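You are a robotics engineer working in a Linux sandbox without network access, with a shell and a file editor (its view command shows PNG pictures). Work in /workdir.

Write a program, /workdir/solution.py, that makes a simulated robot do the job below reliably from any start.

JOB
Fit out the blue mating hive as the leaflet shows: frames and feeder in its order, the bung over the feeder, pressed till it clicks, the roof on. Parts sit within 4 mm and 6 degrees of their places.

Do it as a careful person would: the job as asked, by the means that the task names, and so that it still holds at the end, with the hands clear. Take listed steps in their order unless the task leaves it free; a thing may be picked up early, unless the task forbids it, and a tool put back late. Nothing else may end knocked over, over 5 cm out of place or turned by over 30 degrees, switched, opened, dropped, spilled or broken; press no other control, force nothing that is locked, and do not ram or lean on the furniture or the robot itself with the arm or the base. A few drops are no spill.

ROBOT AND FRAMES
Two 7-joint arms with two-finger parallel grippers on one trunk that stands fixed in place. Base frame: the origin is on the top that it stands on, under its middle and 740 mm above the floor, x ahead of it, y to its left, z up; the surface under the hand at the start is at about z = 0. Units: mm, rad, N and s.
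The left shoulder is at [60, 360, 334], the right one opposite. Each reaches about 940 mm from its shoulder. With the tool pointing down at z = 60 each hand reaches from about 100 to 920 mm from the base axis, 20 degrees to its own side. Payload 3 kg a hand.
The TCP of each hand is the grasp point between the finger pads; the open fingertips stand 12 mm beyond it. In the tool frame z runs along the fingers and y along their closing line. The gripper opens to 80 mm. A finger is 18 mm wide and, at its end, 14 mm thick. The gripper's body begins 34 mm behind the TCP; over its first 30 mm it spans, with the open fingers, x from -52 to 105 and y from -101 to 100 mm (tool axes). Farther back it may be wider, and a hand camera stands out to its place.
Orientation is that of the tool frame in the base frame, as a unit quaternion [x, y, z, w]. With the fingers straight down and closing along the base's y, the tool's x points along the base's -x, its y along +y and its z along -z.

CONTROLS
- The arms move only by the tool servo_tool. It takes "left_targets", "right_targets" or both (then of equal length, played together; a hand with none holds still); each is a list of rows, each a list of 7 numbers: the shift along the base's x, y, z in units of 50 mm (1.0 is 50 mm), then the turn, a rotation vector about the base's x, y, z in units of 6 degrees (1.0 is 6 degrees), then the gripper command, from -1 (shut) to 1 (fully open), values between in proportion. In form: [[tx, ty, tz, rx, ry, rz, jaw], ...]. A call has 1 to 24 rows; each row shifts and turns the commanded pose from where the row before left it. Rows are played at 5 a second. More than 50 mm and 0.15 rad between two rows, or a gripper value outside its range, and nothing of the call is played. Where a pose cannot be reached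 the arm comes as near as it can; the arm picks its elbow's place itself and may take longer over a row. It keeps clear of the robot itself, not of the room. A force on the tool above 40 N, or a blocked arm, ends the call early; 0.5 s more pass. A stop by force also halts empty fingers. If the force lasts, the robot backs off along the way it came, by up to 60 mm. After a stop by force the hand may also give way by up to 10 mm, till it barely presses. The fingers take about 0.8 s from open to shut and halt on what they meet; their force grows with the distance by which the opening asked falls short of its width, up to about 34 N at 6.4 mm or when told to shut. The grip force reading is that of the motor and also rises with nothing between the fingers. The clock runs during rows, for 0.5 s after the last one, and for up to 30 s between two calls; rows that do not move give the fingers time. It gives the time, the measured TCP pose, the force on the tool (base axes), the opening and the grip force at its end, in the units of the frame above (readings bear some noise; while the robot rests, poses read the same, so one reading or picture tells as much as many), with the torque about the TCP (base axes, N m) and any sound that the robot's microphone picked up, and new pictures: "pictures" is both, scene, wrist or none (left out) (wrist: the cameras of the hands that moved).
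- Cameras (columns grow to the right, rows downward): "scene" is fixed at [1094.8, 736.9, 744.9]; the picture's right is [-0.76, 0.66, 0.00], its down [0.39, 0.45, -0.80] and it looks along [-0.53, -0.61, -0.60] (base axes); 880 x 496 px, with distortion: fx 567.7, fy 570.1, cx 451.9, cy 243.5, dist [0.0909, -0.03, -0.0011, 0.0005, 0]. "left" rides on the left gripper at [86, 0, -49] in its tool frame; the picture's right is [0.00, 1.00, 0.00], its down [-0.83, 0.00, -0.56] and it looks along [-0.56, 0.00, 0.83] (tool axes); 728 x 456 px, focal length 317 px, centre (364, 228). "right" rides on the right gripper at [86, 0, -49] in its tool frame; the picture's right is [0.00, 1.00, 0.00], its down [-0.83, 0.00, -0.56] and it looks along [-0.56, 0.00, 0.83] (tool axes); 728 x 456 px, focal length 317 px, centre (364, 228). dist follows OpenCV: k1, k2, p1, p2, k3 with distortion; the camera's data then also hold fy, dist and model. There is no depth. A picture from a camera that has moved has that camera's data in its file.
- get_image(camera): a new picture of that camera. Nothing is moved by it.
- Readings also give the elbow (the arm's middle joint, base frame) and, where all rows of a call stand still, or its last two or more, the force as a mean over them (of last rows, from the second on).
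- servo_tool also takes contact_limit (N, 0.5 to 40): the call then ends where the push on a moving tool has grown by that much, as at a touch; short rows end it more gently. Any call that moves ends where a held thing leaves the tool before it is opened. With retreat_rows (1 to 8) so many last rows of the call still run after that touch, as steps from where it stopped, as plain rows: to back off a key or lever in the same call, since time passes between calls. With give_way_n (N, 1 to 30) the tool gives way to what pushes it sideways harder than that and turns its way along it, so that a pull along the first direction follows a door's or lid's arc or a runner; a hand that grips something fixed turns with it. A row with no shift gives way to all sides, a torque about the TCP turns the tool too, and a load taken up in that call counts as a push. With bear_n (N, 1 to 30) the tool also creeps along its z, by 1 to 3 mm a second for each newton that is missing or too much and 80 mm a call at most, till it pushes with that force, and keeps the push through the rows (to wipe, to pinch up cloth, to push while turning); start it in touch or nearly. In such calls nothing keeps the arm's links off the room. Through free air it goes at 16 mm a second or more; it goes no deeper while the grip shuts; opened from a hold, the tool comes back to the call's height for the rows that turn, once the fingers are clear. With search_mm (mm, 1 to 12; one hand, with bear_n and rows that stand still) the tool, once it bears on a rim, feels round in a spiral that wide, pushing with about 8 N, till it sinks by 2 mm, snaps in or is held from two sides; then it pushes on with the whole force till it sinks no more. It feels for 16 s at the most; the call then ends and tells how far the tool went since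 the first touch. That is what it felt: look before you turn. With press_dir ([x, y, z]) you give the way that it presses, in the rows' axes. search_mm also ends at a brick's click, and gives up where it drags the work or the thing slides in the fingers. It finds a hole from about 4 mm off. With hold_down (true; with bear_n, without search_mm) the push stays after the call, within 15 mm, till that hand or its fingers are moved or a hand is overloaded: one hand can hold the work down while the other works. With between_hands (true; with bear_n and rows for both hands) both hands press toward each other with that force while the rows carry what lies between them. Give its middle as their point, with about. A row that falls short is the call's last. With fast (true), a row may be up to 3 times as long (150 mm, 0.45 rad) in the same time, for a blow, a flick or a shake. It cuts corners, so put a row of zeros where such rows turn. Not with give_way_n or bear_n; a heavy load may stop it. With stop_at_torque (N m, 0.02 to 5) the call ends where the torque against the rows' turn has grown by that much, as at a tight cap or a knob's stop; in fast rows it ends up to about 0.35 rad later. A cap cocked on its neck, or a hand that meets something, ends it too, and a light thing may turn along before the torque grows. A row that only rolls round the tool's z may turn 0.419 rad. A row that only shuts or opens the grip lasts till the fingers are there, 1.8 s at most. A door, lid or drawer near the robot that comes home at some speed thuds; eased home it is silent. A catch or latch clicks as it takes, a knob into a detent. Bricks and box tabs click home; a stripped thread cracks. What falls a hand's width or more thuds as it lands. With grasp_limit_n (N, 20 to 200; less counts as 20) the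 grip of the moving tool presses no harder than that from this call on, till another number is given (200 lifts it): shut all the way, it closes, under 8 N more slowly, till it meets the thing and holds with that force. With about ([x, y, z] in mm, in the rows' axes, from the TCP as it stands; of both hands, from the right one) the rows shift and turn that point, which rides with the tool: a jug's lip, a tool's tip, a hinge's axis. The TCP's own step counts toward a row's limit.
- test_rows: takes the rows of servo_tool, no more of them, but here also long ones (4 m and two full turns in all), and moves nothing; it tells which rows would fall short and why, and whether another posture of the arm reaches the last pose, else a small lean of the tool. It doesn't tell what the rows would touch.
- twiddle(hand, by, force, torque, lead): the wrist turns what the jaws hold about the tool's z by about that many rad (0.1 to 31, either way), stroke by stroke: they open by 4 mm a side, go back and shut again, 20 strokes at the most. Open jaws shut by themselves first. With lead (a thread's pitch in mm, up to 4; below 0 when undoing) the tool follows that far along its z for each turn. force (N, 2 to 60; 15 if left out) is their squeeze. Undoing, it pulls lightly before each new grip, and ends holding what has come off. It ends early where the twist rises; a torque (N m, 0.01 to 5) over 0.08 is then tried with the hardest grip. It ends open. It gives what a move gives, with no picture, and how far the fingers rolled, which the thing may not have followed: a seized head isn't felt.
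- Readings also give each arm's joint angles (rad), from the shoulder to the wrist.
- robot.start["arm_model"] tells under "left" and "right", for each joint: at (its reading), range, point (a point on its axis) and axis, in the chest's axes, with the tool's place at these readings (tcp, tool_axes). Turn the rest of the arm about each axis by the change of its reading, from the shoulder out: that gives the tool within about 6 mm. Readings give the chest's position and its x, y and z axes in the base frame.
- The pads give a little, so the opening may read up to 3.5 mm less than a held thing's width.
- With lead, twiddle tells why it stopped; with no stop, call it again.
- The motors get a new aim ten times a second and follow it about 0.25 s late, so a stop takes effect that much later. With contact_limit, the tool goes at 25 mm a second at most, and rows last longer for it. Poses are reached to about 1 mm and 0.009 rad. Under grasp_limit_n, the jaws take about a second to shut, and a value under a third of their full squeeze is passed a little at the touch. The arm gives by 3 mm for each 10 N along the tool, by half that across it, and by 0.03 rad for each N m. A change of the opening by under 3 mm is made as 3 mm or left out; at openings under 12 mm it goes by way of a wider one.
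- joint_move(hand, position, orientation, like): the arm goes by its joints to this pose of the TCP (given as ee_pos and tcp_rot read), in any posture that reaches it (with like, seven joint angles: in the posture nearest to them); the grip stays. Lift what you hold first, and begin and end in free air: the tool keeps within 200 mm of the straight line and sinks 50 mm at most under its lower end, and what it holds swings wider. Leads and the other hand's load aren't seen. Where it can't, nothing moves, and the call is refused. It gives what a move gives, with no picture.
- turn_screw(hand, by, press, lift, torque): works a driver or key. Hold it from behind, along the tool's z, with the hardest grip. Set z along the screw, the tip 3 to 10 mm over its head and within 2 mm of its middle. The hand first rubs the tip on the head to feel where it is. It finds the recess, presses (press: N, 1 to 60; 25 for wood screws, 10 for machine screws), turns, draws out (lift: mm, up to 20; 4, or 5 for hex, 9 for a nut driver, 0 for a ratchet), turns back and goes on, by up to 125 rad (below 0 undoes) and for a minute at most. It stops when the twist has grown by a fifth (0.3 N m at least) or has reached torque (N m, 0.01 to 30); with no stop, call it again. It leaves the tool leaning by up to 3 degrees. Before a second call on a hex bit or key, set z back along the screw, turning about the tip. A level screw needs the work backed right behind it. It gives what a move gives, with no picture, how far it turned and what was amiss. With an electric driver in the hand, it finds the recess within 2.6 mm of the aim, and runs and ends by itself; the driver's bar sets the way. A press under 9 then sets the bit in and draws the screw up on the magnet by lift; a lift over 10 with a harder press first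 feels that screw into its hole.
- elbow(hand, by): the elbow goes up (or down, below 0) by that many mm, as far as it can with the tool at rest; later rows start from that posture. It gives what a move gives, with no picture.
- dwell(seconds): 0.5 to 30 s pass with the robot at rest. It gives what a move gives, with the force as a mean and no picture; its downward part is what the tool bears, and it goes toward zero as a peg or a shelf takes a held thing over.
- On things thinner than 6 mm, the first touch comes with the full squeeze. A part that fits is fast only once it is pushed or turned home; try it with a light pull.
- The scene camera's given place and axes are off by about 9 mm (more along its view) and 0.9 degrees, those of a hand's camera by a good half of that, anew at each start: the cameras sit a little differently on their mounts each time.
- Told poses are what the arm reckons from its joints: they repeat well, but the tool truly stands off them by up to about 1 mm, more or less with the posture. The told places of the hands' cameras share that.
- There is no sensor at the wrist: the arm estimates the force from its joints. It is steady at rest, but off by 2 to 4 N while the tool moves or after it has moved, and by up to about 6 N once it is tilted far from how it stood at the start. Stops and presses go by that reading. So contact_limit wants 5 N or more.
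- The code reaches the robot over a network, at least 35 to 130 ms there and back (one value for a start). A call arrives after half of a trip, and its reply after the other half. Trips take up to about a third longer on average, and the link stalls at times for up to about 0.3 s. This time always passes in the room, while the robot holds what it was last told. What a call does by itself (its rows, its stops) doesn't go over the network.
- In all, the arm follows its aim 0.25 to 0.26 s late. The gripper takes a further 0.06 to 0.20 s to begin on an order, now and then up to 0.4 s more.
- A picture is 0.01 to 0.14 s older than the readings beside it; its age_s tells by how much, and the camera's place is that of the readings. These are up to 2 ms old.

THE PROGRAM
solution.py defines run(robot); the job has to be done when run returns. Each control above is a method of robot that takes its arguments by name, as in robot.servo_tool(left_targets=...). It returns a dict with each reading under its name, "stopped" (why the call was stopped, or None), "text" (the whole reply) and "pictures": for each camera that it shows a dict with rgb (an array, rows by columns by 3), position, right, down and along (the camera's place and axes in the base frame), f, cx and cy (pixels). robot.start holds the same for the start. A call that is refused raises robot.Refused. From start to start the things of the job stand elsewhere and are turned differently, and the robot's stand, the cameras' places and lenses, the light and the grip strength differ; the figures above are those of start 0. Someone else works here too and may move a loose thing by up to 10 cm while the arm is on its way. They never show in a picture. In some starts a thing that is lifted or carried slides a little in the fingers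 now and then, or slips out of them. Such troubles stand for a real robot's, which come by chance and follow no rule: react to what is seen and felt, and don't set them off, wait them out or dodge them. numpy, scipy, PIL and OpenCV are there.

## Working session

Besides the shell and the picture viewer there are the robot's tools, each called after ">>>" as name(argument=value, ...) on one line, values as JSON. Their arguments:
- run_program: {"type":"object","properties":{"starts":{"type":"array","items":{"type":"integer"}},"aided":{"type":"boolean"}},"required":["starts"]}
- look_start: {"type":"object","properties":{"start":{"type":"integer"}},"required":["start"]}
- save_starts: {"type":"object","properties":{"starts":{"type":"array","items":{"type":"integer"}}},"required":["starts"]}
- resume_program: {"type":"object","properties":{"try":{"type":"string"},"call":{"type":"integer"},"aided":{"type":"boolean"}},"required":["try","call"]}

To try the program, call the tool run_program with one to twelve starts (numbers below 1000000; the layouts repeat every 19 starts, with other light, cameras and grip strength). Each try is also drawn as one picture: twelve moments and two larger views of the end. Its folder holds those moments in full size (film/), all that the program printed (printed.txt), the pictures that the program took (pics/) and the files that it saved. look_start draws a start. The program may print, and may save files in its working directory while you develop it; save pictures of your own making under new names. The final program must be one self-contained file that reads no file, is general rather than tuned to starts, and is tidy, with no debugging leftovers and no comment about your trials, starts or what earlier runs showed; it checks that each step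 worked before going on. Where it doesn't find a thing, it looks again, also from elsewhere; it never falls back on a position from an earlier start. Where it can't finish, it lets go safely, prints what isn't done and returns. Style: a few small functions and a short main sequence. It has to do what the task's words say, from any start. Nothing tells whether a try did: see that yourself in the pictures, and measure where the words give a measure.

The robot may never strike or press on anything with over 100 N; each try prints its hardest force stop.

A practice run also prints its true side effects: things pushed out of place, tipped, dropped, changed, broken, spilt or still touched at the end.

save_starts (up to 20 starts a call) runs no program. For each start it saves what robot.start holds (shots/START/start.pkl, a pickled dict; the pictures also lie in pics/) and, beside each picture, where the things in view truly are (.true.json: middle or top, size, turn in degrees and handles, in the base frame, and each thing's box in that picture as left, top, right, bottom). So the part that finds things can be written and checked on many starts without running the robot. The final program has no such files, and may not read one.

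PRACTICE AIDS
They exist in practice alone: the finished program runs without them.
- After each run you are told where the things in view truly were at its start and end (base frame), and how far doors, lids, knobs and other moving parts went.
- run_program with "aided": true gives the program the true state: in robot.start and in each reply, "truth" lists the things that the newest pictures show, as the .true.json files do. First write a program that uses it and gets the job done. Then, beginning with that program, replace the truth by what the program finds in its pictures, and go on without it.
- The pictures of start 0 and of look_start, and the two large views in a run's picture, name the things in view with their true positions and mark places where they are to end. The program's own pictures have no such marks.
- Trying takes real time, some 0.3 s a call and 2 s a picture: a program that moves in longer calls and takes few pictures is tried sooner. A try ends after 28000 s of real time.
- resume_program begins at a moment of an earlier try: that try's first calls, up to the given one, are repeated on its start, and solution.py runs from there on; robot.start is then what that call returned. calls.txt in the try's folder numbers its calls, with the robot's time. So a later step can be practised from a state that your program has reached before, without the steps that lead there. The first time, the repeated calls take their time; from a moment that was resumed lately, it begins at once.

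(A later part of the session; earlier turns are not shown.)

View /workdir/v/m0.png

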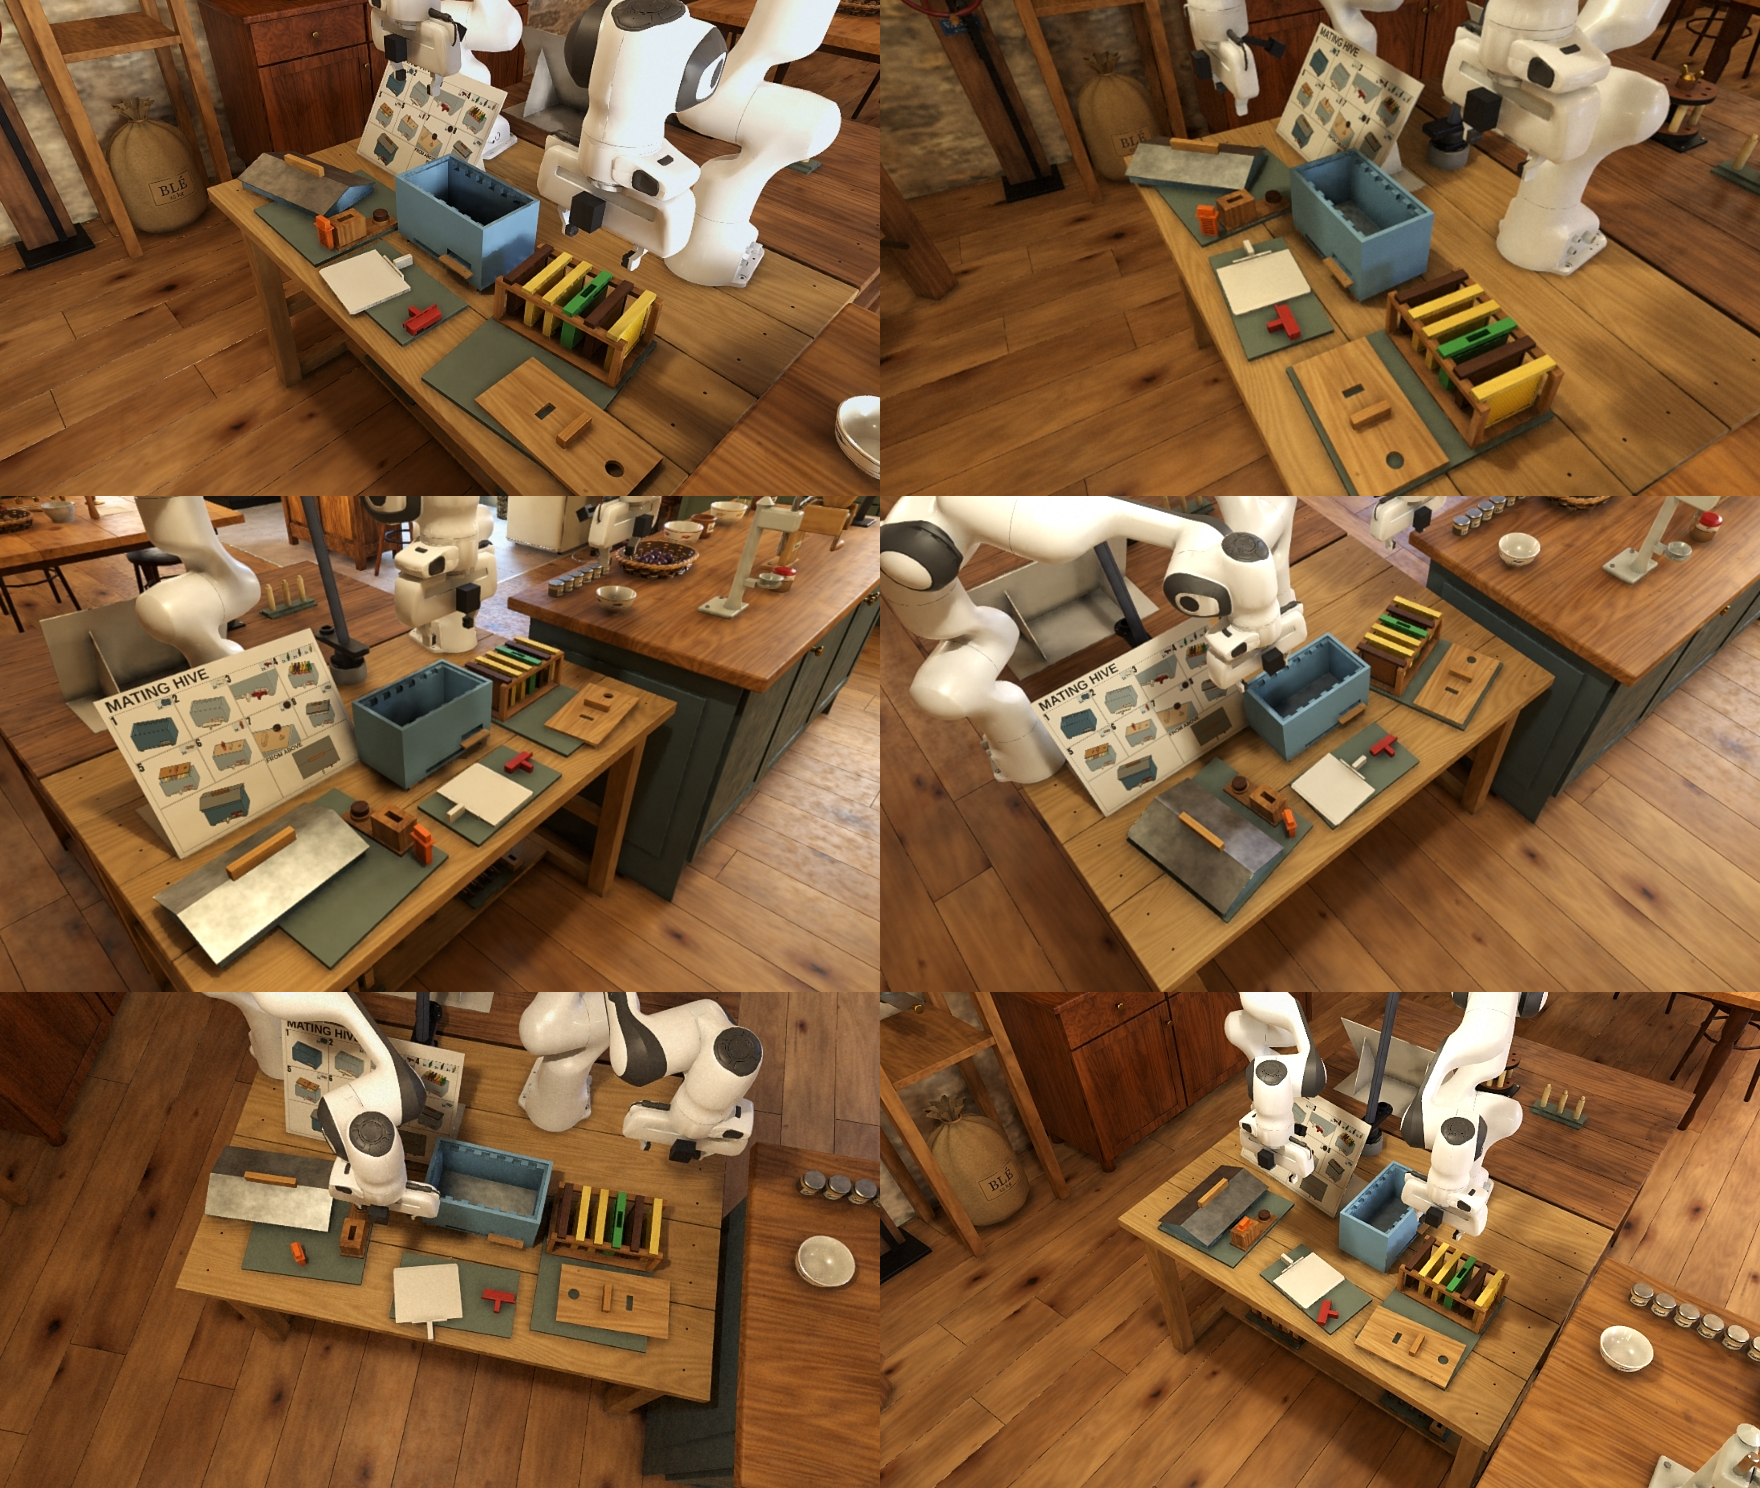

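View /workdir/v/m1.png

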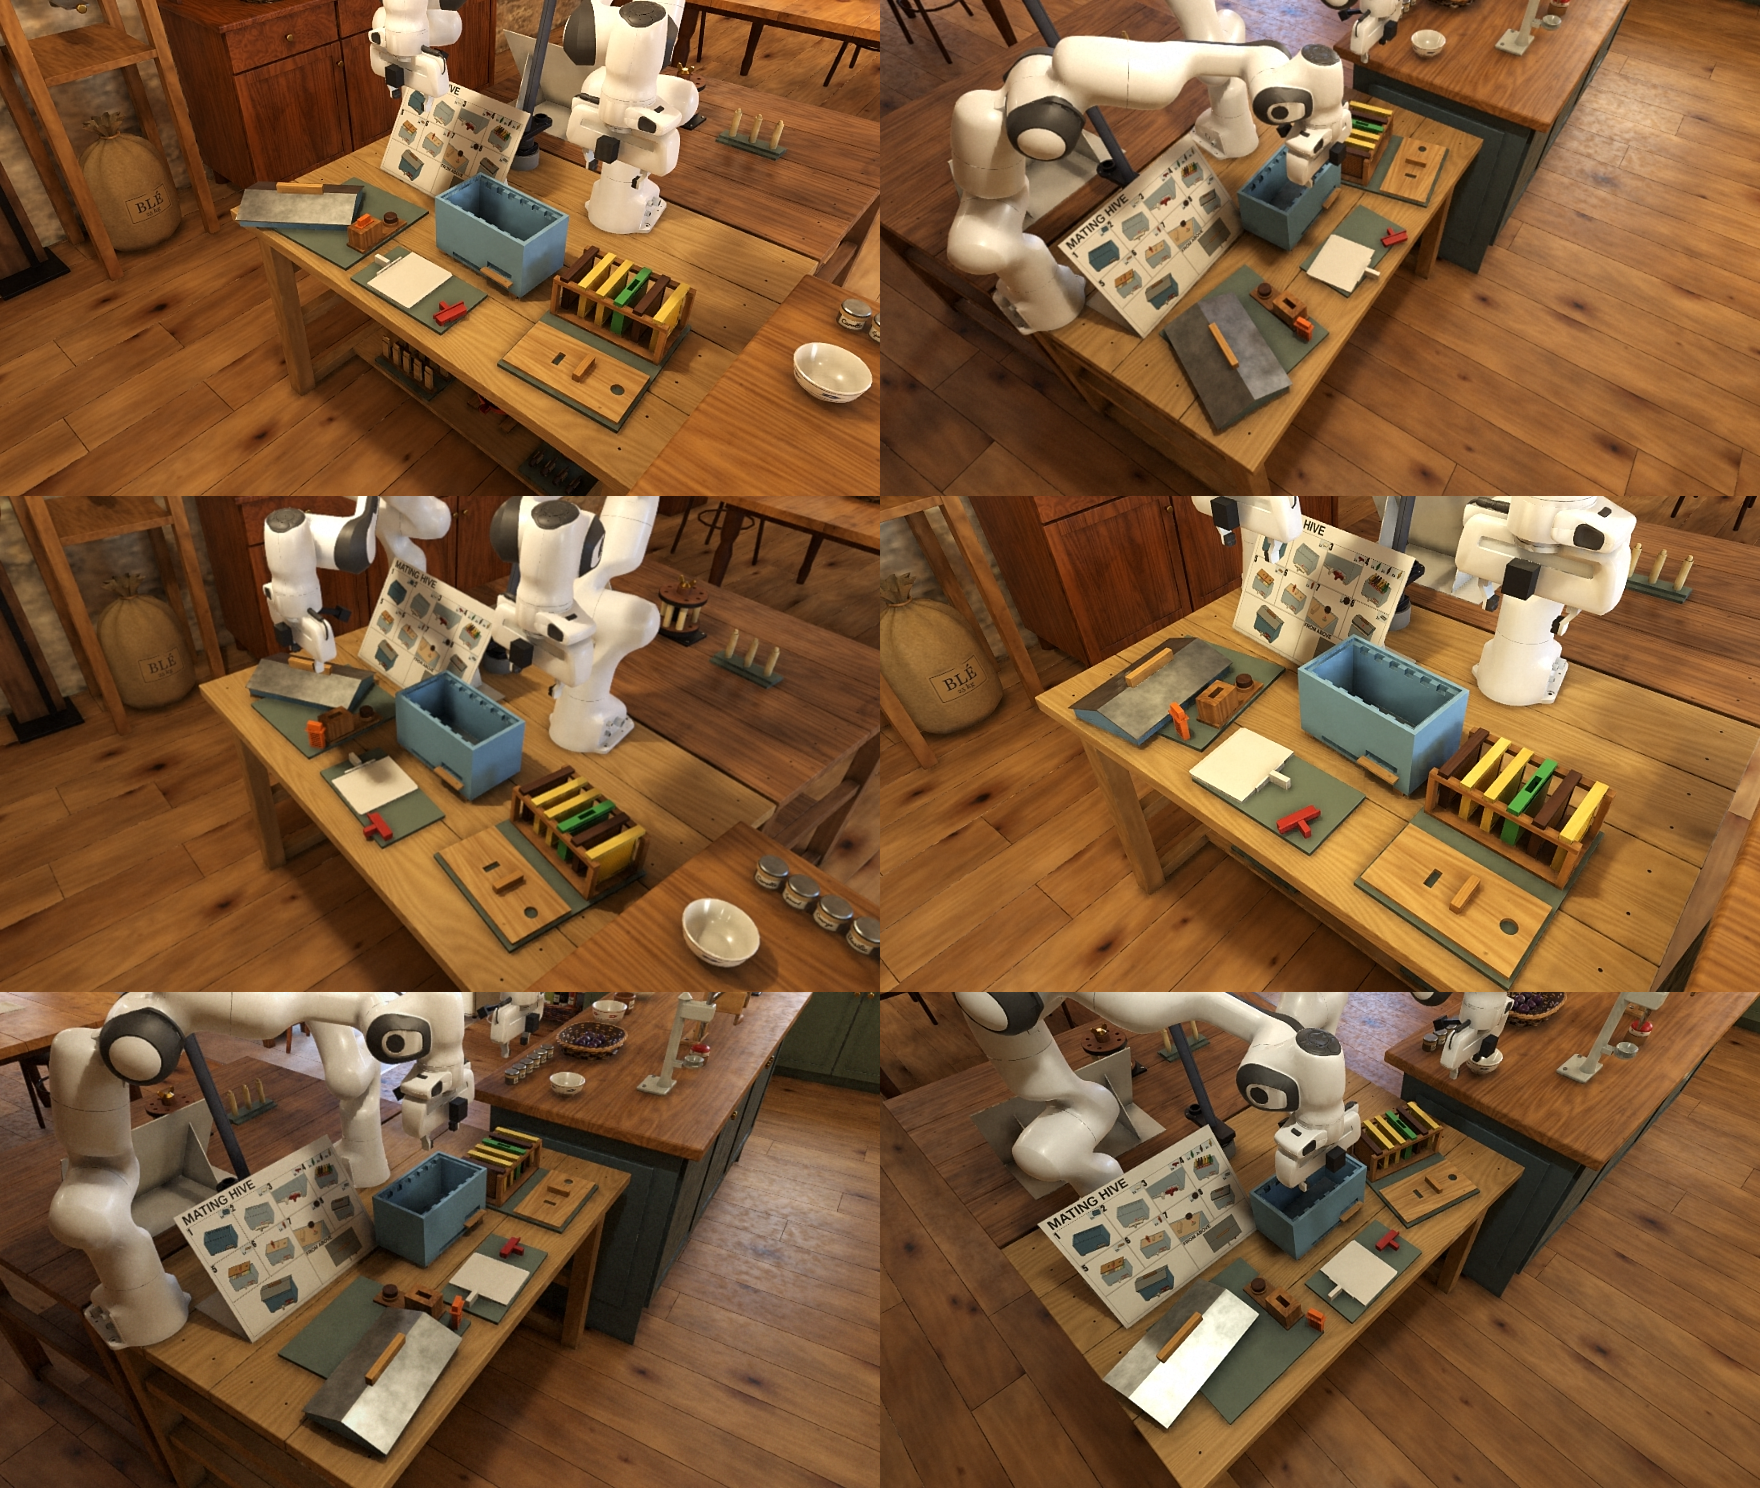

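View /workdir/v/m2.png

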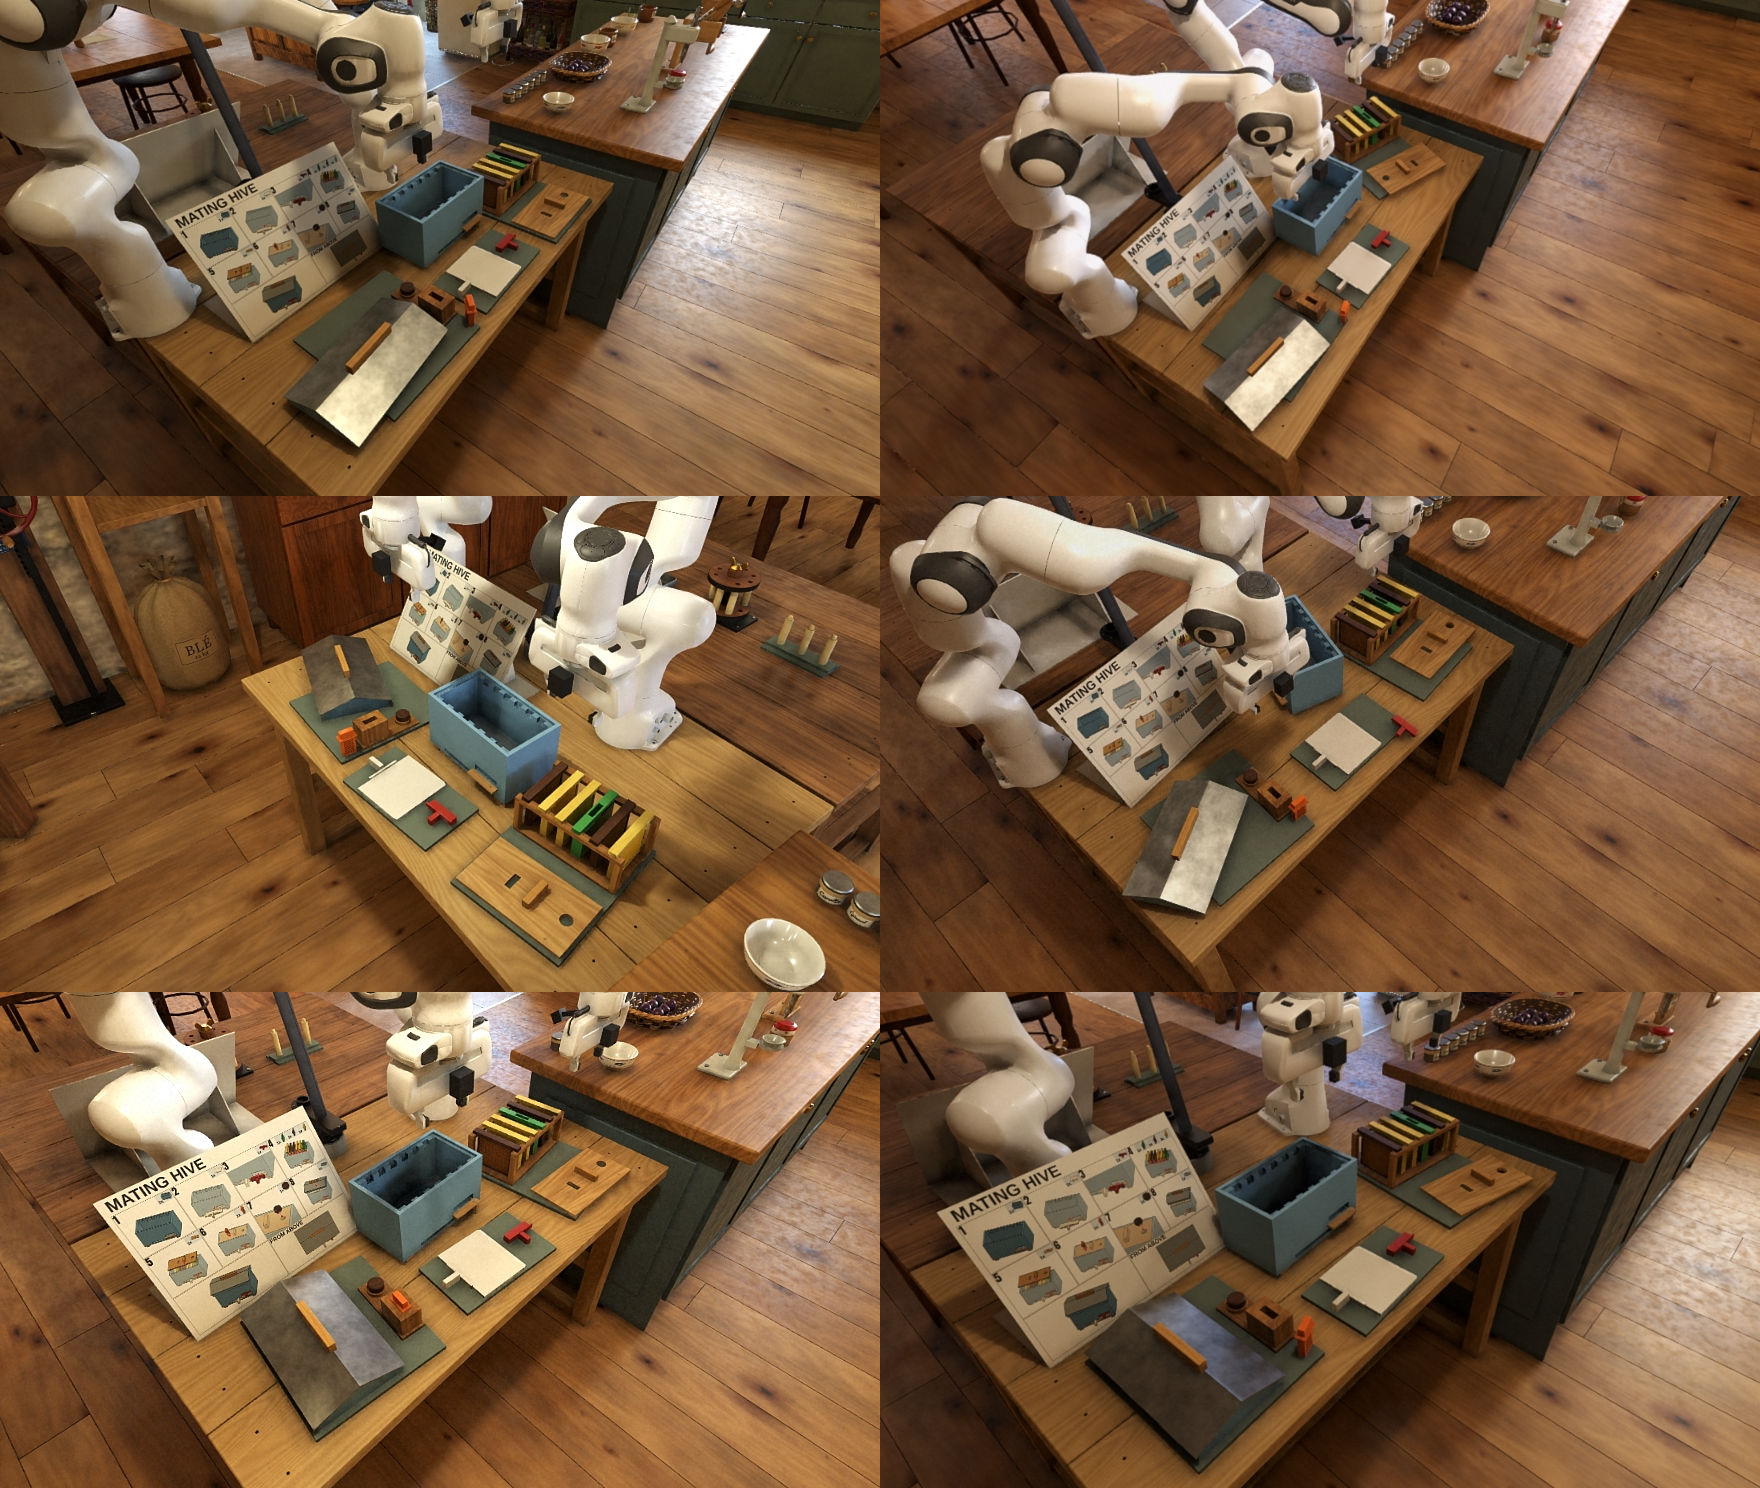

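```bash
cd /workdir; cat > v/tab.py <<'E'
import json,pickle,numpy as np
names=['hive body','floor slide','entrance block','frame feeder','crown board','queen cage','cork bung','hive roof']
print(' '*3+''.join(f'{n:>18}' for n in names))
other={}
for i in range(19):
    T={}
    for c in ('scene','left','right'):
        for t in json.load(open(f'shots/{i}/pics/000_{c}.true.json'))['things']:
            T[t['name']]=t
    print(f'{i:3}'+''.join('%18s'%('%d,%d,%d'%(T[n]['centre'][0],T[n]['centre'][1],T[n]['yaw'])+('*' if n=='queen cage' and T[n]['centre'][2]>47 else '')) if n in T else ' '*18 for n in names))
    for n,t in T.items():
        if n not in names and 'frame' not in n: other.setdefault(n,[]).append((i,[int(x) for x in t['centre']],int(t['yaw'])))
        if t['tilt']: print('tilt',t)
for n in other: print(n,other[n])
for i in range(19):
    d=pickle.load(open(f'shots/{i}/start.pkl','rb'))
    print(i,d['left_ee_pos'],d['right_ee_pos'],d['pictures']['scene']['position'],d['pictures']['scene']['f'],d['pictures']['left']['f'], 'dist' in d['pictures']['left'])
E
python3 v/tab.py
```

```text
            hive body       floor slide    entrance block      frame feeder       crown board        queen cage         cork bung         hive roof
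  0         410,-4,90       612,-42,-97         620,115,1        425,334,98        601,441,90     628,-197,-175       488,-191,90      536,-438,-76
  1        392,190,92        591,166,-6        610,308,84        391,553,87        570,524,87       632,-1,-128        473,-29,96      571,-252,139
  2        416,-93,90        612,-145,2         612,-1,92        393,247,92        602,291,98       649,-331,85       486,-342,96       494,-543,94
  3        401,215,90      598,139,-175        602,287,90       392,541,108       569,578,108        621,-26,69       458,-45,101     527,-187,-169
  4        383,235,88       639,157,107        605,312,92        390,541,91       546,569,-87      598,-153,-56        439,-51,94       444,-260,94
  5       307,277,179       580,168,-10      647,302,-157        401,544,90        603,520,96       568,-49,93*        478,-54,93     526,-203,-177
  6        412,247,88         608,133,2       629,294,-12        394,589,95        575,585,95       579,-30,95*        489,-37,95      596,-260,128
  7        389,218,91        619,130,96      671,277,-124       417,533,101       598,547,101      638,-107,-90        487,-61,80      519,-253,-24
  8        371,250,92        572,193,-3        651,331,83        353,632,84        530,592,84         604,15,36         451,-5,92      487,-213,122
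  9        397,239,86      597,101,-176       645,265,160        419,551,89        598,528,89       613,-69,-14       434,-76,100     557,-217,-172
 10        396,236,88         613,128,3        610,272,93        413,558,91        593,542,91        627,-17,17        457,-31,93      594,-216,-85
tilt {'name': 'hive roof', 'centre': [594.0, -216.0, 47.0], 'size': [292.0, 184.0, 78.0], 'yaw': -85.0, 'tilt': 3, 'foot_top_z': [0.0, 95.0], 'box': [0, 79, 255, 225]}
 11         404,12,91         615,-55,1         617,89,91        402,378,75        571,313,75      644,-215,-75       473,-242,91      474,-453,-78
 12        404,231,89         600,156,0        605,300,90        444,544,90        624,523,90       662,17,-134         496,-2,88       567,-197,94
 13        389,241,89        588,121,-5        605,264,85        314,651,70      514,592,-114        641,-28,16        458,-54,90       546,-259,82
 14        395,238,91         610,171,7        598,314,97       394,560,100       575,571,100         643,21,85         480,11,88     507,-225,-109
 15       320,279,-18        588,171,-1         675,328,7        384,581,94        544,636,94       651,-33,175        499,-45,87      525,-257,-61
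tilt {'name': 'entrance block', 'centre': [675.0, 328.0, 19.0], 'size': [78.0, 49.0, 20.0], 'yaw': 7.0, 'tilt': 16, 'foot_top_z': [-2.0, 41.0], 'box': [584, 182, 645, 232]}
 16        397,-12,93        593,-41,-4        609,102,86        388,362,97        591,372,89      583,-245,84*       493,-235,84      517,-391,174
 17        393,-21,93         614,-56,2         614,88,92        403,395,84        603,400,78     641,-244,-159       477,-261,91     521,-411,-179
 18       331,277,169       616,138,-83      556,279,-107       405,574,101       585,590,101       549,-37,92*        459,-40,92      564,-202,176
right hive board [(0, [517, 326, 54], 98), (1, [480, 529, 54], 87), (2, [484, 230, 54], 92), (3, [483, 550, 54], 108), (4, [480, 522, 54], 91), (5, [491, 523, 54], 90), (6, [486, 577, 54], 95), (7, [509, 530, 54], 101), (8, [440, 602, 54], 84), (9, [508, 529, 54], 89), (10, [503, 540, 54], 91), (11, [484, 336, 54], 75), (13, [391, 601, 54], 70), (14, [486, 556, 54], 100), (15, [476, 568, 54], 94), (16, [479, 354, 54], 97), (17, [490, 366, 54], 84), (18, [497, 572, 54], 101)]
front hive board [(0, [600, 2, 5], 90), (1, [595, 211, 5], 84), (2, [611, -99, 5], 92), (3, [597, 189, 5], 90), (4, [604, 214, 5], 92), (5, [588, 213, 5], 80), (7, [599, 193, 5], 85), (8, [575, 239, 5], 87), (9, [598, 168, 5], 91), (10, [610, 174, 5], 93), (11, [614, -9, 5], 91), (12, [600, 202, 5], 90), (13, [591, 167, 5], 85), (15, [588, 217, 5], 89), (16, [596, 5, 5], 86), (17, [612, -10, 5], 92), (18, [593, 178, 5], 91)]
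stone dish [(0, [420, 750, 146], 166), (11, [420, 750, 146], 166), (16, [420, 750, 146], 166), (17, [420, 750, 146], 166)]
left hive board [(1, [524, -132, 33], 96), (2, [536, -445, 33], 96), (3, [519, -143, 33], 101), (4, [486, -156, 33], 94), (5, [523, -159, 33], 93), (6, [537, -142, 33], 95), (7, [508, -174, 33], 80), (8, [495, -112, 33], 92), (9, [492, -176, 33], 100), (10, [503, -137, 33], 93), (12, [532, -111, 33], 88), (13, [498, -162, 33], 90), (14, [517, -98, 33], 88), (15, [533, -155, 33], 87), (18, [504, -147, 33], 92)]
hive leaflet [(6, [219, -68, 133], 88), (12, [215, -85, 133], 89), (14, [219, -86, 133], 91)]
0 [546.6, 409.8, 316.7] [482.7, -48.8, 385.0] [1094.8  736.9  744.9] 567.7 317.0 False
1 [382.6, 508.8, 409.7] [559.2, 38.7, 324.9] [847.1 931.8 770.5] 549.1 317.0 False
2 [590.8, 303.6, 390.2] [563.8, -173.8, 373.0] [1175. -791.  754.] 561.7 317.0 False
3 [371.2, 533.0, 377.2] [483.7, 39.8, 371.1] [1177.8 -386.1 1248.5] 616.7 317.0 False
4 [368.8, 561.3, 406.3] [556.1, 66.2, 317.5] [1045.7  284.9 1489.6] 658.0 317.0 False
5 [464.9, 484.7, 308.2] [554.5, 77.3, 333.4] [1490.9  889.7 1423.7] 658.0 317.0 False
6 [434.7, 528.5, 371.4] [482.0, 52.1, 381.7] [1377.6 1009.6  972.9] 658.0 317.0 False
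7 [429.9, 551.1, 359.6] [548.9, 109.6, 347.7] [1050.2 -643.6 1222.6] 566.2 317.0 False
8 [422.8, 522.0, 403.7] [628.3, 74.8, 303.8] [1137.9 1149.3 1007. ] 658.0 317.0 False
9 [424.4, 476.0, 392.6] [483.0, 40.7, 382.2] [1106.2  715.3  804. ] 598.3 317.0 False
10 [436.3, 542.8, 411.0] [510.2, 100.9, 387.3] [1143.  -800.2  986. ] 610.8 317.0 False
11 [530.6, 422.6, 343.7] [521.9, -71.0, 329.9] [1009.2 -544.5 1018.8] 464.2 317.0 False
12 [369.4, 562.7, 409.5] [482.6, 47.0, 336.9] [1003.8 -530.3  790.2] 436.2 317.0 False
13 [384.6, 509.9, 405.1] [481.4, 52.7, 405.3] [ 997.2 -599.9 1286.8] 509.6 317.0 False
14 [459.7, 522.8, 393.9] [482.6, 49.5, 407.9] [1129.4 1067.3 1075.2] 658.0 317.0 False
15 [443.7, 503.9, 322.2] [544.7, 12.3, 324.7] [1181.1 -502.7 1269.5] 604.2 317.0 False
16 [510.4, 412.0, 301.6] [531.3, -76.6, 395.2] [1053.2 -599.6  864.7] 502.7 317.0 False
17 [438.8, 347.6, 324.5] [483.7, -37.4, 388.4] [1091.5 -674.1  776.3] 550.7 317.0 False
18 [361.7, 537.7, 326.7] [561.3, 36.7, 358.6] [ 949.3 1011.8 1224.4] 658.0 317.0 False
```

>>> look_start(start=5)

```text
time_s: 0.0
left_ee_pos: [464.9, 484.7, 308.2]
left_tcp_rot: [0.0, 1.0, 0.0, -0.001]
left_force: [0.1, 0.1, 0.0]
left_ft_torque: [-0.01, 0.0, 0.03]
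left_gripper_width: 80.2
left_grip_force: 0.1
left_joint angles: [-0.326, -0.346, 0.026, 2.505, 0.01, 0.984, -0.307]
left_elbow: [33.0, 348.0, 659.1]
right_ee_pos: [554.5, 77.3, 333.4]
right_tcp_rot: [0.0, 1.0, 0.001, 0.001]
right_force: [0.0, 0.0, 0.0]
right_ft_torque: [-0.02, -0.01, 0.0]
right_gripper_width: 80.2
right_grip_force: 0.1
right_joint angles: [0.639, 0.346, 0.101, 1.6, -0.037, 1.196, 0.745]
right_elbow: [202.9, -244.1, 604.0]
chest position: [-0.1, -0.1, 333.9]
chest axes: [[1.0, 0.0, 0.0], [0.0, 1.0, 0.0], [0.0, 0.0, 1.0]]
pictures: runs/002_start5/pics/000_scene.png, runs/002_start5/pics/000_right.png, runs/002_start5/pics/000_left.png
```

View /workdir/runs/002_start5/pics/000_scene.png

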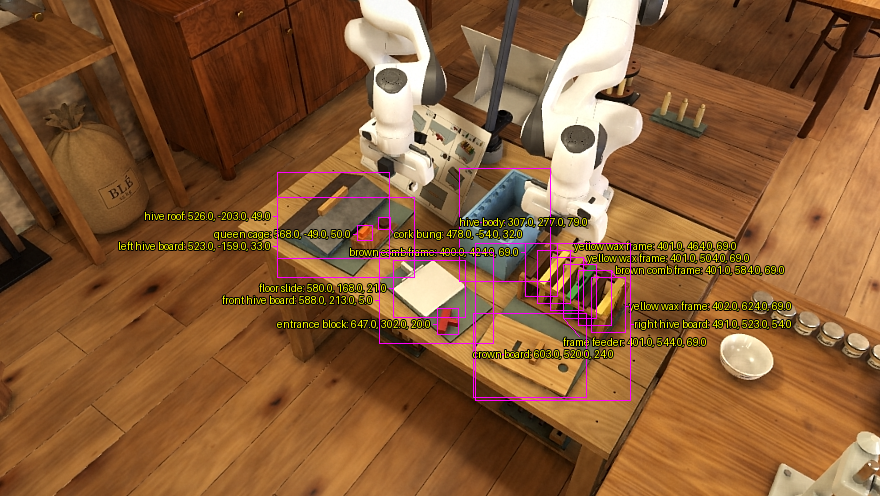

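```bash
cd /workdir; ls -R runs | head -30; python3 -c "
import cv2, numpy as np
a=cv2.imread('shots/18/pics/000_scene.png'); b=cv2.imread('shots/15/pics/000_scene.png')
cv2.imwrite('v/a.png',np.hstack([a,b]))
im=cv2.imread('shots/16/pics/000_scene.png')
cv2.imwrite('v/b.png',cv2.resize(im[105:355,80:370],None,fx=5,fy=5,interpolation=cv2.INTER_CUBIC))
"
```

```text
runs:
002_start5

runs/002_start5:
pics

runs/002_start5/pics:
000_left.json
000_left.png
000_right.json
000_right.png
000_scene.json
000_scene.png
```

View /workdir/v/a.png

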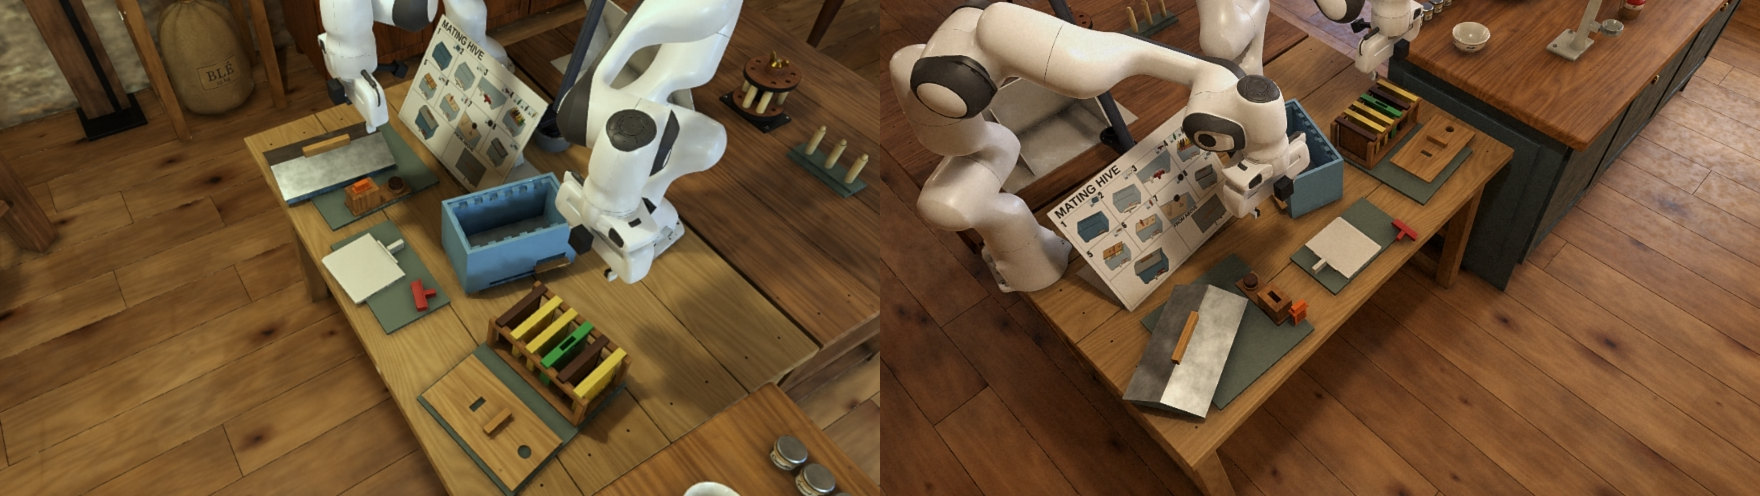

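View /workdir/v/b.png

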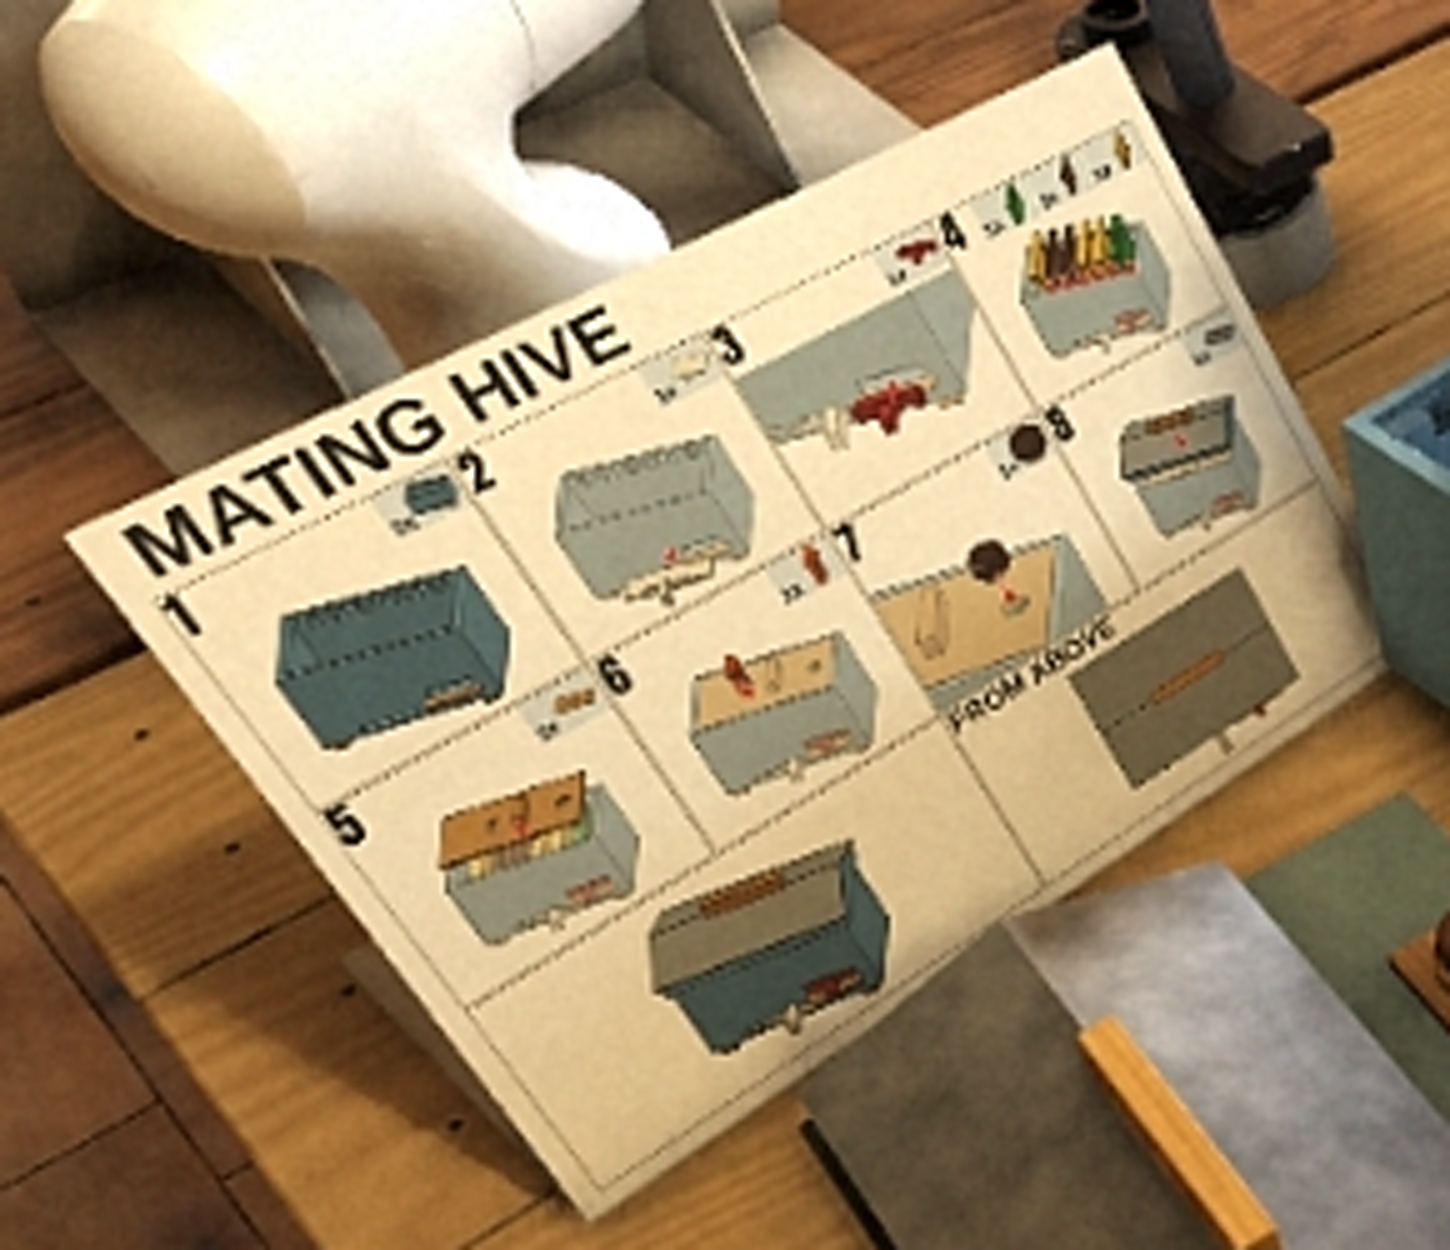

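```bash
mkdir -p /workdir/dev; cd /workdir; cat > dev/lib0.py <<'E'
import numpy as np, pickle, time
from scipy.spatial.transform import Rotation as Rot
D=np.pi/180
R0=np.diag([-1.,1,-1])
CAM_P=np.array([86.,0,-49]); CAM_A=np.array([-0.5635,0,0.8261])
def tool(yaw,tilt=0.,roll=0.):
    return Rot.from_euler('ZYX',[yaw*D,tilt*D,roll*D]).as_matrix()@R0
class Arm:
    def __init__(s,robot,name):
        s.r=robot; s.n=name; s.jaw=1.; s.take(robot.start); s.yaw=0.; s.tilt=0.
    def take(s,rep):
        s.rep=rep; s.p=np.array(rep[s.n+'_ee_pos'],float); s.R=Rot.from_quat(rep[s.n+'_tcp_rot']).as_matrix()
        s.w=rep[s.n+'_gripper_width']; s.f=np.array(rep[s.n+'_force']); s.q=np.array(rep[s.n+'_joint angles'])
    def play(s,rows,**k):
        for i in range(0,len(rows),24):
            kk=dict(k)
            if i+24<len(rows): kk.pop('pictures',None)
            rep=s.r.servo_tool(**{s.n+'_targets':[list(map(float,r)) for r in rows[i:i+24]]},**kk)
            s.take(rep)
            if rep['stopped']: print('STOP',s.n,rep['stopped']); break
        return rep
    def go(s,p,yaw=None,tilt=None,step=45.,jaw=None,hold=0,**k):
        yaw=s.yaw if yaw is None else yaw; tilt=s.tilt if tilt is None else tilt
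        if jaw is not None: s.jaw=jaw
        p=np.array(p,float)
        n=int(max(1,np.ceil(max(np.linalg.norm(p-s.p)/step,np.hypot(yaw-s.yaw,tilt-s.tilt)/7.5))))
        rows=[]; R=s.R
        for i in range(1,n+1):
            Rn=tool(s.yaw+(yaw-s.yaw)*i/n,s.tilt+(tilt-s.tilt)*i/n)
            rows.append([*((p-s.p)/n/50),*(Rot.from_matrix(Rn@R.T).as_rotvec()/(6*D)),s.jaw]); R=Rn
        rows+=[[0]*6+[s.jaw]]*hold
        s.yaw,s.tilt=yaw,tilt
        t0=s.rep['time_s']
        rep=s.play(rows,**k)
        print(s.n,'go',p.round(1),yaw,tilt,'err',(s.p-p).round(1),round(Rot.from_matrix(s.R@tool(yaw,tilt).T).magnitude()/D,2),'f',s.f,'w',s.w,'q',s.q.round(2),'t',rep['time_s'])
        return rep
    def look(s,target,dist,yaw,tilt,safe=None,off=0):
        R=tool(yaw,tilt); p=np.array(target,float)-dist*(R@CAM_A)-R@CAM_P
        if off: p=p+R@np.array([-0.8261,0,-0.5635])*off
        if safe is not None:
            s.go([*s.p[:2],max(safe,s.p[2])]); s.go([*p[:2],max(safe,p[2])],yaw,tilt)
        s.go(p,yaw,tilt,hold=2)
        return s.r.get_image(camera=s.n)
E
cat > dev/e1.py <<'E'
def run(robot):
    L=Arm(robot,'left'); R=Arm(robot,'right')
    t=time.time()
    L.go([400,520,400])
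    # hive
    R.look([410,-4,100],300,0,34)
    R.look([410,-4,100],300,0,10)
    R.look([410,-4,100],300,90,15)
    R.look([410,-4,100],300,180,10)
    R.look([480,20,30],260,180,-20,safe=250)
    R.look([480,60,30],190,180,-20)
    R.look([480,-30,30],190,180,-20)
    # slide, block
    R.look([600,-42,20],220,180,10,safe=250)
    R.look([600,-42,20],220,90,0)
    R.look([600,-42,20],220,0,20)
    R.look([620,115,20],170,0,10)
    R.look([620,115,20],170,90,0)
    R.look([620,115,20],170,180,0)
    # cage, bung
    R.look([600,-197,40],190,180,0,safe=250)
    R.look([600,-197,40],190,90,0)
    R.look([600,-197,40],190,0,10)
    R.look([488,-191,40],180,90,10)
    R.look([488,-191,40],200,180,0)
    # roof
    R.look([536,-438,50],300,180,0,safe=250)
    R.look([536,-438,50],300,90,0)
    R.look([536,-438,50],300,0,25)
    # leaflet
    R.look([225,-300,140],330,180,-15,safe=380)
    R.look([180,-150,210],200,180,-15)
    R.go([450,-450,400],90,0)
    # rack
    L.look([428,314,100],260,0,30)
    L.look([428,314,100],260,0,0)
    L.look([428,314,100],260,-90,0)
    L.look([428,314,80],260,-180,-10)
    L.look([601,441,20],260,-180,10)
    L.look([601,441,20],260,-90,10)
    L.look([601,441,20],260,0,20)
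    print(L.rep['text'])
    print('real',time.time()-t)
E
cat dev/lib0.py dev/e1.py > solution.py
```

```text
(no output)
```

>>> run_program(starts=[0], aided=true)

```text
start 0: the program ran to its end; ended at 106 s after 73 calls; force stops 0; side effects: none; picture: runs/003_start0/film.png
truly, at the start (base frame, mm): hive body middle [410.0, -4.0, 79.0], turned 90.0 degrees; floor slide middle [612.0, -42.0, 21.0], turned -97.0 degrees; entrance block middle [620.0, 115.0, 20.0], turned 1.0 degrees; yellow wax frame middle [431.0, 294.0, 69.0], turned 98.0 degrees; brown comb frame middle [441.0, 215.0, 69.0], turned 98.0 degrees; brown comb frame middle [420.0, 374.0, 69.0], turned 98.0 degrees; yellow wax frame middle [414.0, 413.0, 69.0], turned 98.0 degrees; yellow wax frame middle [436.0, 255.0, 69.0], turned 98.0 degrees; frame feeder middle [425.0, 334.0, 69.0], turned 98.0 degrees; crown board middle [601.0, 441.0, 24.0], turned 90.0 degrees; queen cage middle [628.0, -197.0, 46.0], turned -175.0 degrees; hive roof middle [536.0, -438.0, 49.0], turned -76.0 degrees; cork bung middle [488.0, -191.0, 32.0], turned 90.0 degrees; right hive board middle [517.0, 326.0, 54.0], turned 98.0 degrees; front hive board middle [600.0, 2.0, 5.0], turned 90.0 degrees; stone dish middle [420.0, 750.0, 146.0], turned 166.0 degrees
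truly, at the end (base frame, mm): hive body middle [411.0, -4.0, 79.0], turned 91.0 degrees; floor slide middle [612.0, -42.0, 21.0], turned -97.0 degrees; entrance block middle [620.0, 115.0, 20.0], turned 1.0 degrees; yellow wax frame middle [431.0, 294.0, 69.0], turned 98.0 degrees; brown comb frame middle [441.0, 215.0, 69.0], turned 98.0 degrees; brown comb frame middle [420.0, 374.0, 69.0], turned 98.0 degrees; yellow wax frame middle [414.0, 413.0, 69.0], turned 98.0 degrees; yellow wax frame middle [436.0, 255.0, 69.0], turned 98.0 degrees; frame feeder middle [425.0, 334.0, 69.0], turned 98.0 degrees; crown board middle [601.0, 441.0, 24.0], turned 90.0 degrees; queen cage middle [628.0, -197.0, 46.0], turned -175.0 degrees; hive roof middle [536.0, -438.0, 49.0], turned -76.0 degrees; cork bung middle [488.0, -191.0, 32.0], turned 90.0 degrees; right hive board middle [517.0, 326.0, 54.0], turned 98.0 degrees; stone dish middle [420.0, 750.0, 146.0], turned 166.0 degrees; hive leaflet middle [238.0, -319.0, 133.0], turned 93.0 degrees
.54 f [ 0.9  2.5 -1.2] w 79.9 q [ 0.43  0.08 -0.58  1.81 -0.03  1.69 -0.16] t 72.6
right go [ 379.4 -300.   380. ] 180 -15 err [-0.5 -0.7 -2.4] 0.48 f [ 0.7  0.8 -0.2] w 79.9 q [ 1.09 -0.81 -0.74  2.44 -0.37  1.59 -2.52] t 78.8
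right go [ 379.4 -300.   330.1] 180 -15 err [0.2 0.4 0.3] 0.35 f [ 0.7  0.  -0.4] w 79.9 q [ 1.08 -0.78 -0.79  2.54 -0.4   1.47 -2.52] t 80.2
right go [ 235.9 -150.   315.3] 180 -15 err [ 0.  -0.6 -0.3] 0.17 f [ 1.  -1.6  0.1] w 79.9 q [ 1.25 -0.85 -0.46  2.77 -0.13  1.33 -2.14] t 82.2
right go [ 450. -450.  400.] 90 0 err [ 0.4 -0.1 -0.3] 0.16 f [ 1.1 -0.7  1.2] w 79.9 q [ 0.56 -0.64 -0.65  2.37 -0.38  1.32 -1.46] t 85.5
left go [458.5 314.  273.8] 0 30 err [-0.1 -0.2  0.4] 0.21 f [0.2 0.  0.6] w 79.9 q [-0.04 -0.05  0.13  2.24  0.05  1.48  0.07] t 87.7
left go [367.5 314.  265.8] 0 0 err [ 0.4 -0.3 -0.7] 0.28 f [0.  2.1 0.1] w 79.9 q [ 0.02 -0.69  0.14  2.88  0.12  0.95  0.06] t 89.5
left go [428.  374.5 265.8] -90 0 err [-0.1  0.7  1.1] 0.48 f [-0.1  2.3 -1.4] w 79.9 q [ 0.24 -0.49 -0.29  2.72 -0.17  0.89 -1.48] t 93.0
left go [516.4 314.  232.8] -180 -10 err [ 0.4 -0.6  0.2] 0.26 f [-2.7  1.5 -1.8] w 79.9 q [ 0.59 -0.04 -0.5   2.36 -0.01  1.   -3.04] t 96.7
left go [631.8 441.  193.8] -180 10 err [-0.3  0.9 -0.4] 0.36 f [-1.5  0.5 -0.4] w 79.9 q [ 0.38  0.24 -0.52  2.23  0.29  0.54 -3.5 ] t 98.6
left go [601.  471.8 193.8] -90 10 err [ 1.2 -0.4 -0.2] 0.19 f [-0.1  1.5  0.4] w 79.9 q [ 0.76  0.33 -0.94  2.21  0.14  0.71 -1.83] t 102.1
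left go [600.8 441.  196.5] 0 20 err [-0.1  0.8  0. ] 0.19 f [-2.   1.8 -0.6] w 79.9 q [ 0.81  0.65 -1.09  1.89  0.49  1.33 -0.5 ] t 105.7
time_s: 105.7
left_ee_pos: [600.7, 441.8, 196.5]
left_tcp_rot: [-0.001, 0.985, 0.0, -0.175]
left_force: [-2.0, 1.8, -0.6]
left_mean force: [-1.53, 1.61, -0.45]
left_ft_torque: [-0.12, -0.41, -0.16]
left_gripper_width: 79.9
left_grip_force: 0.0
left_joint angles: [0.812, 0.654, -1.087, 1.888, 0.49, 1.33, -0.496]
left_elbow: [266.0, 248.0, 560.8]
right_ee_pos: [450.5, -449.5, 399.7]
right_tcp_rot: [0.708, -0.706, 0.0, -0.001]
right_force: [1.0, -0.8, 1.8]
right_mean force: [0.93, -0.83, 1.88]
right_ft_torque: [0.11, 0.0, -0.02]
right_gripper_width: 79.9
right_grip_force: 0.1
right_joint angles: [0.565, -0.644, -0.649, 2.375, -0.382, 1.323, -1.456]
right_elbow: [-29.0, -475.9, 625.9]
left joints allow a turn about the tool's z of: [3.491, -2.967]
chest position: [0.3, 0.1, 334.0]
chest axes: [[1.0, 0.0, 0.0], [0.0, 1.0, 0.0], [0.0, 0.0, 1.0]]
real 419.6411306858063
```

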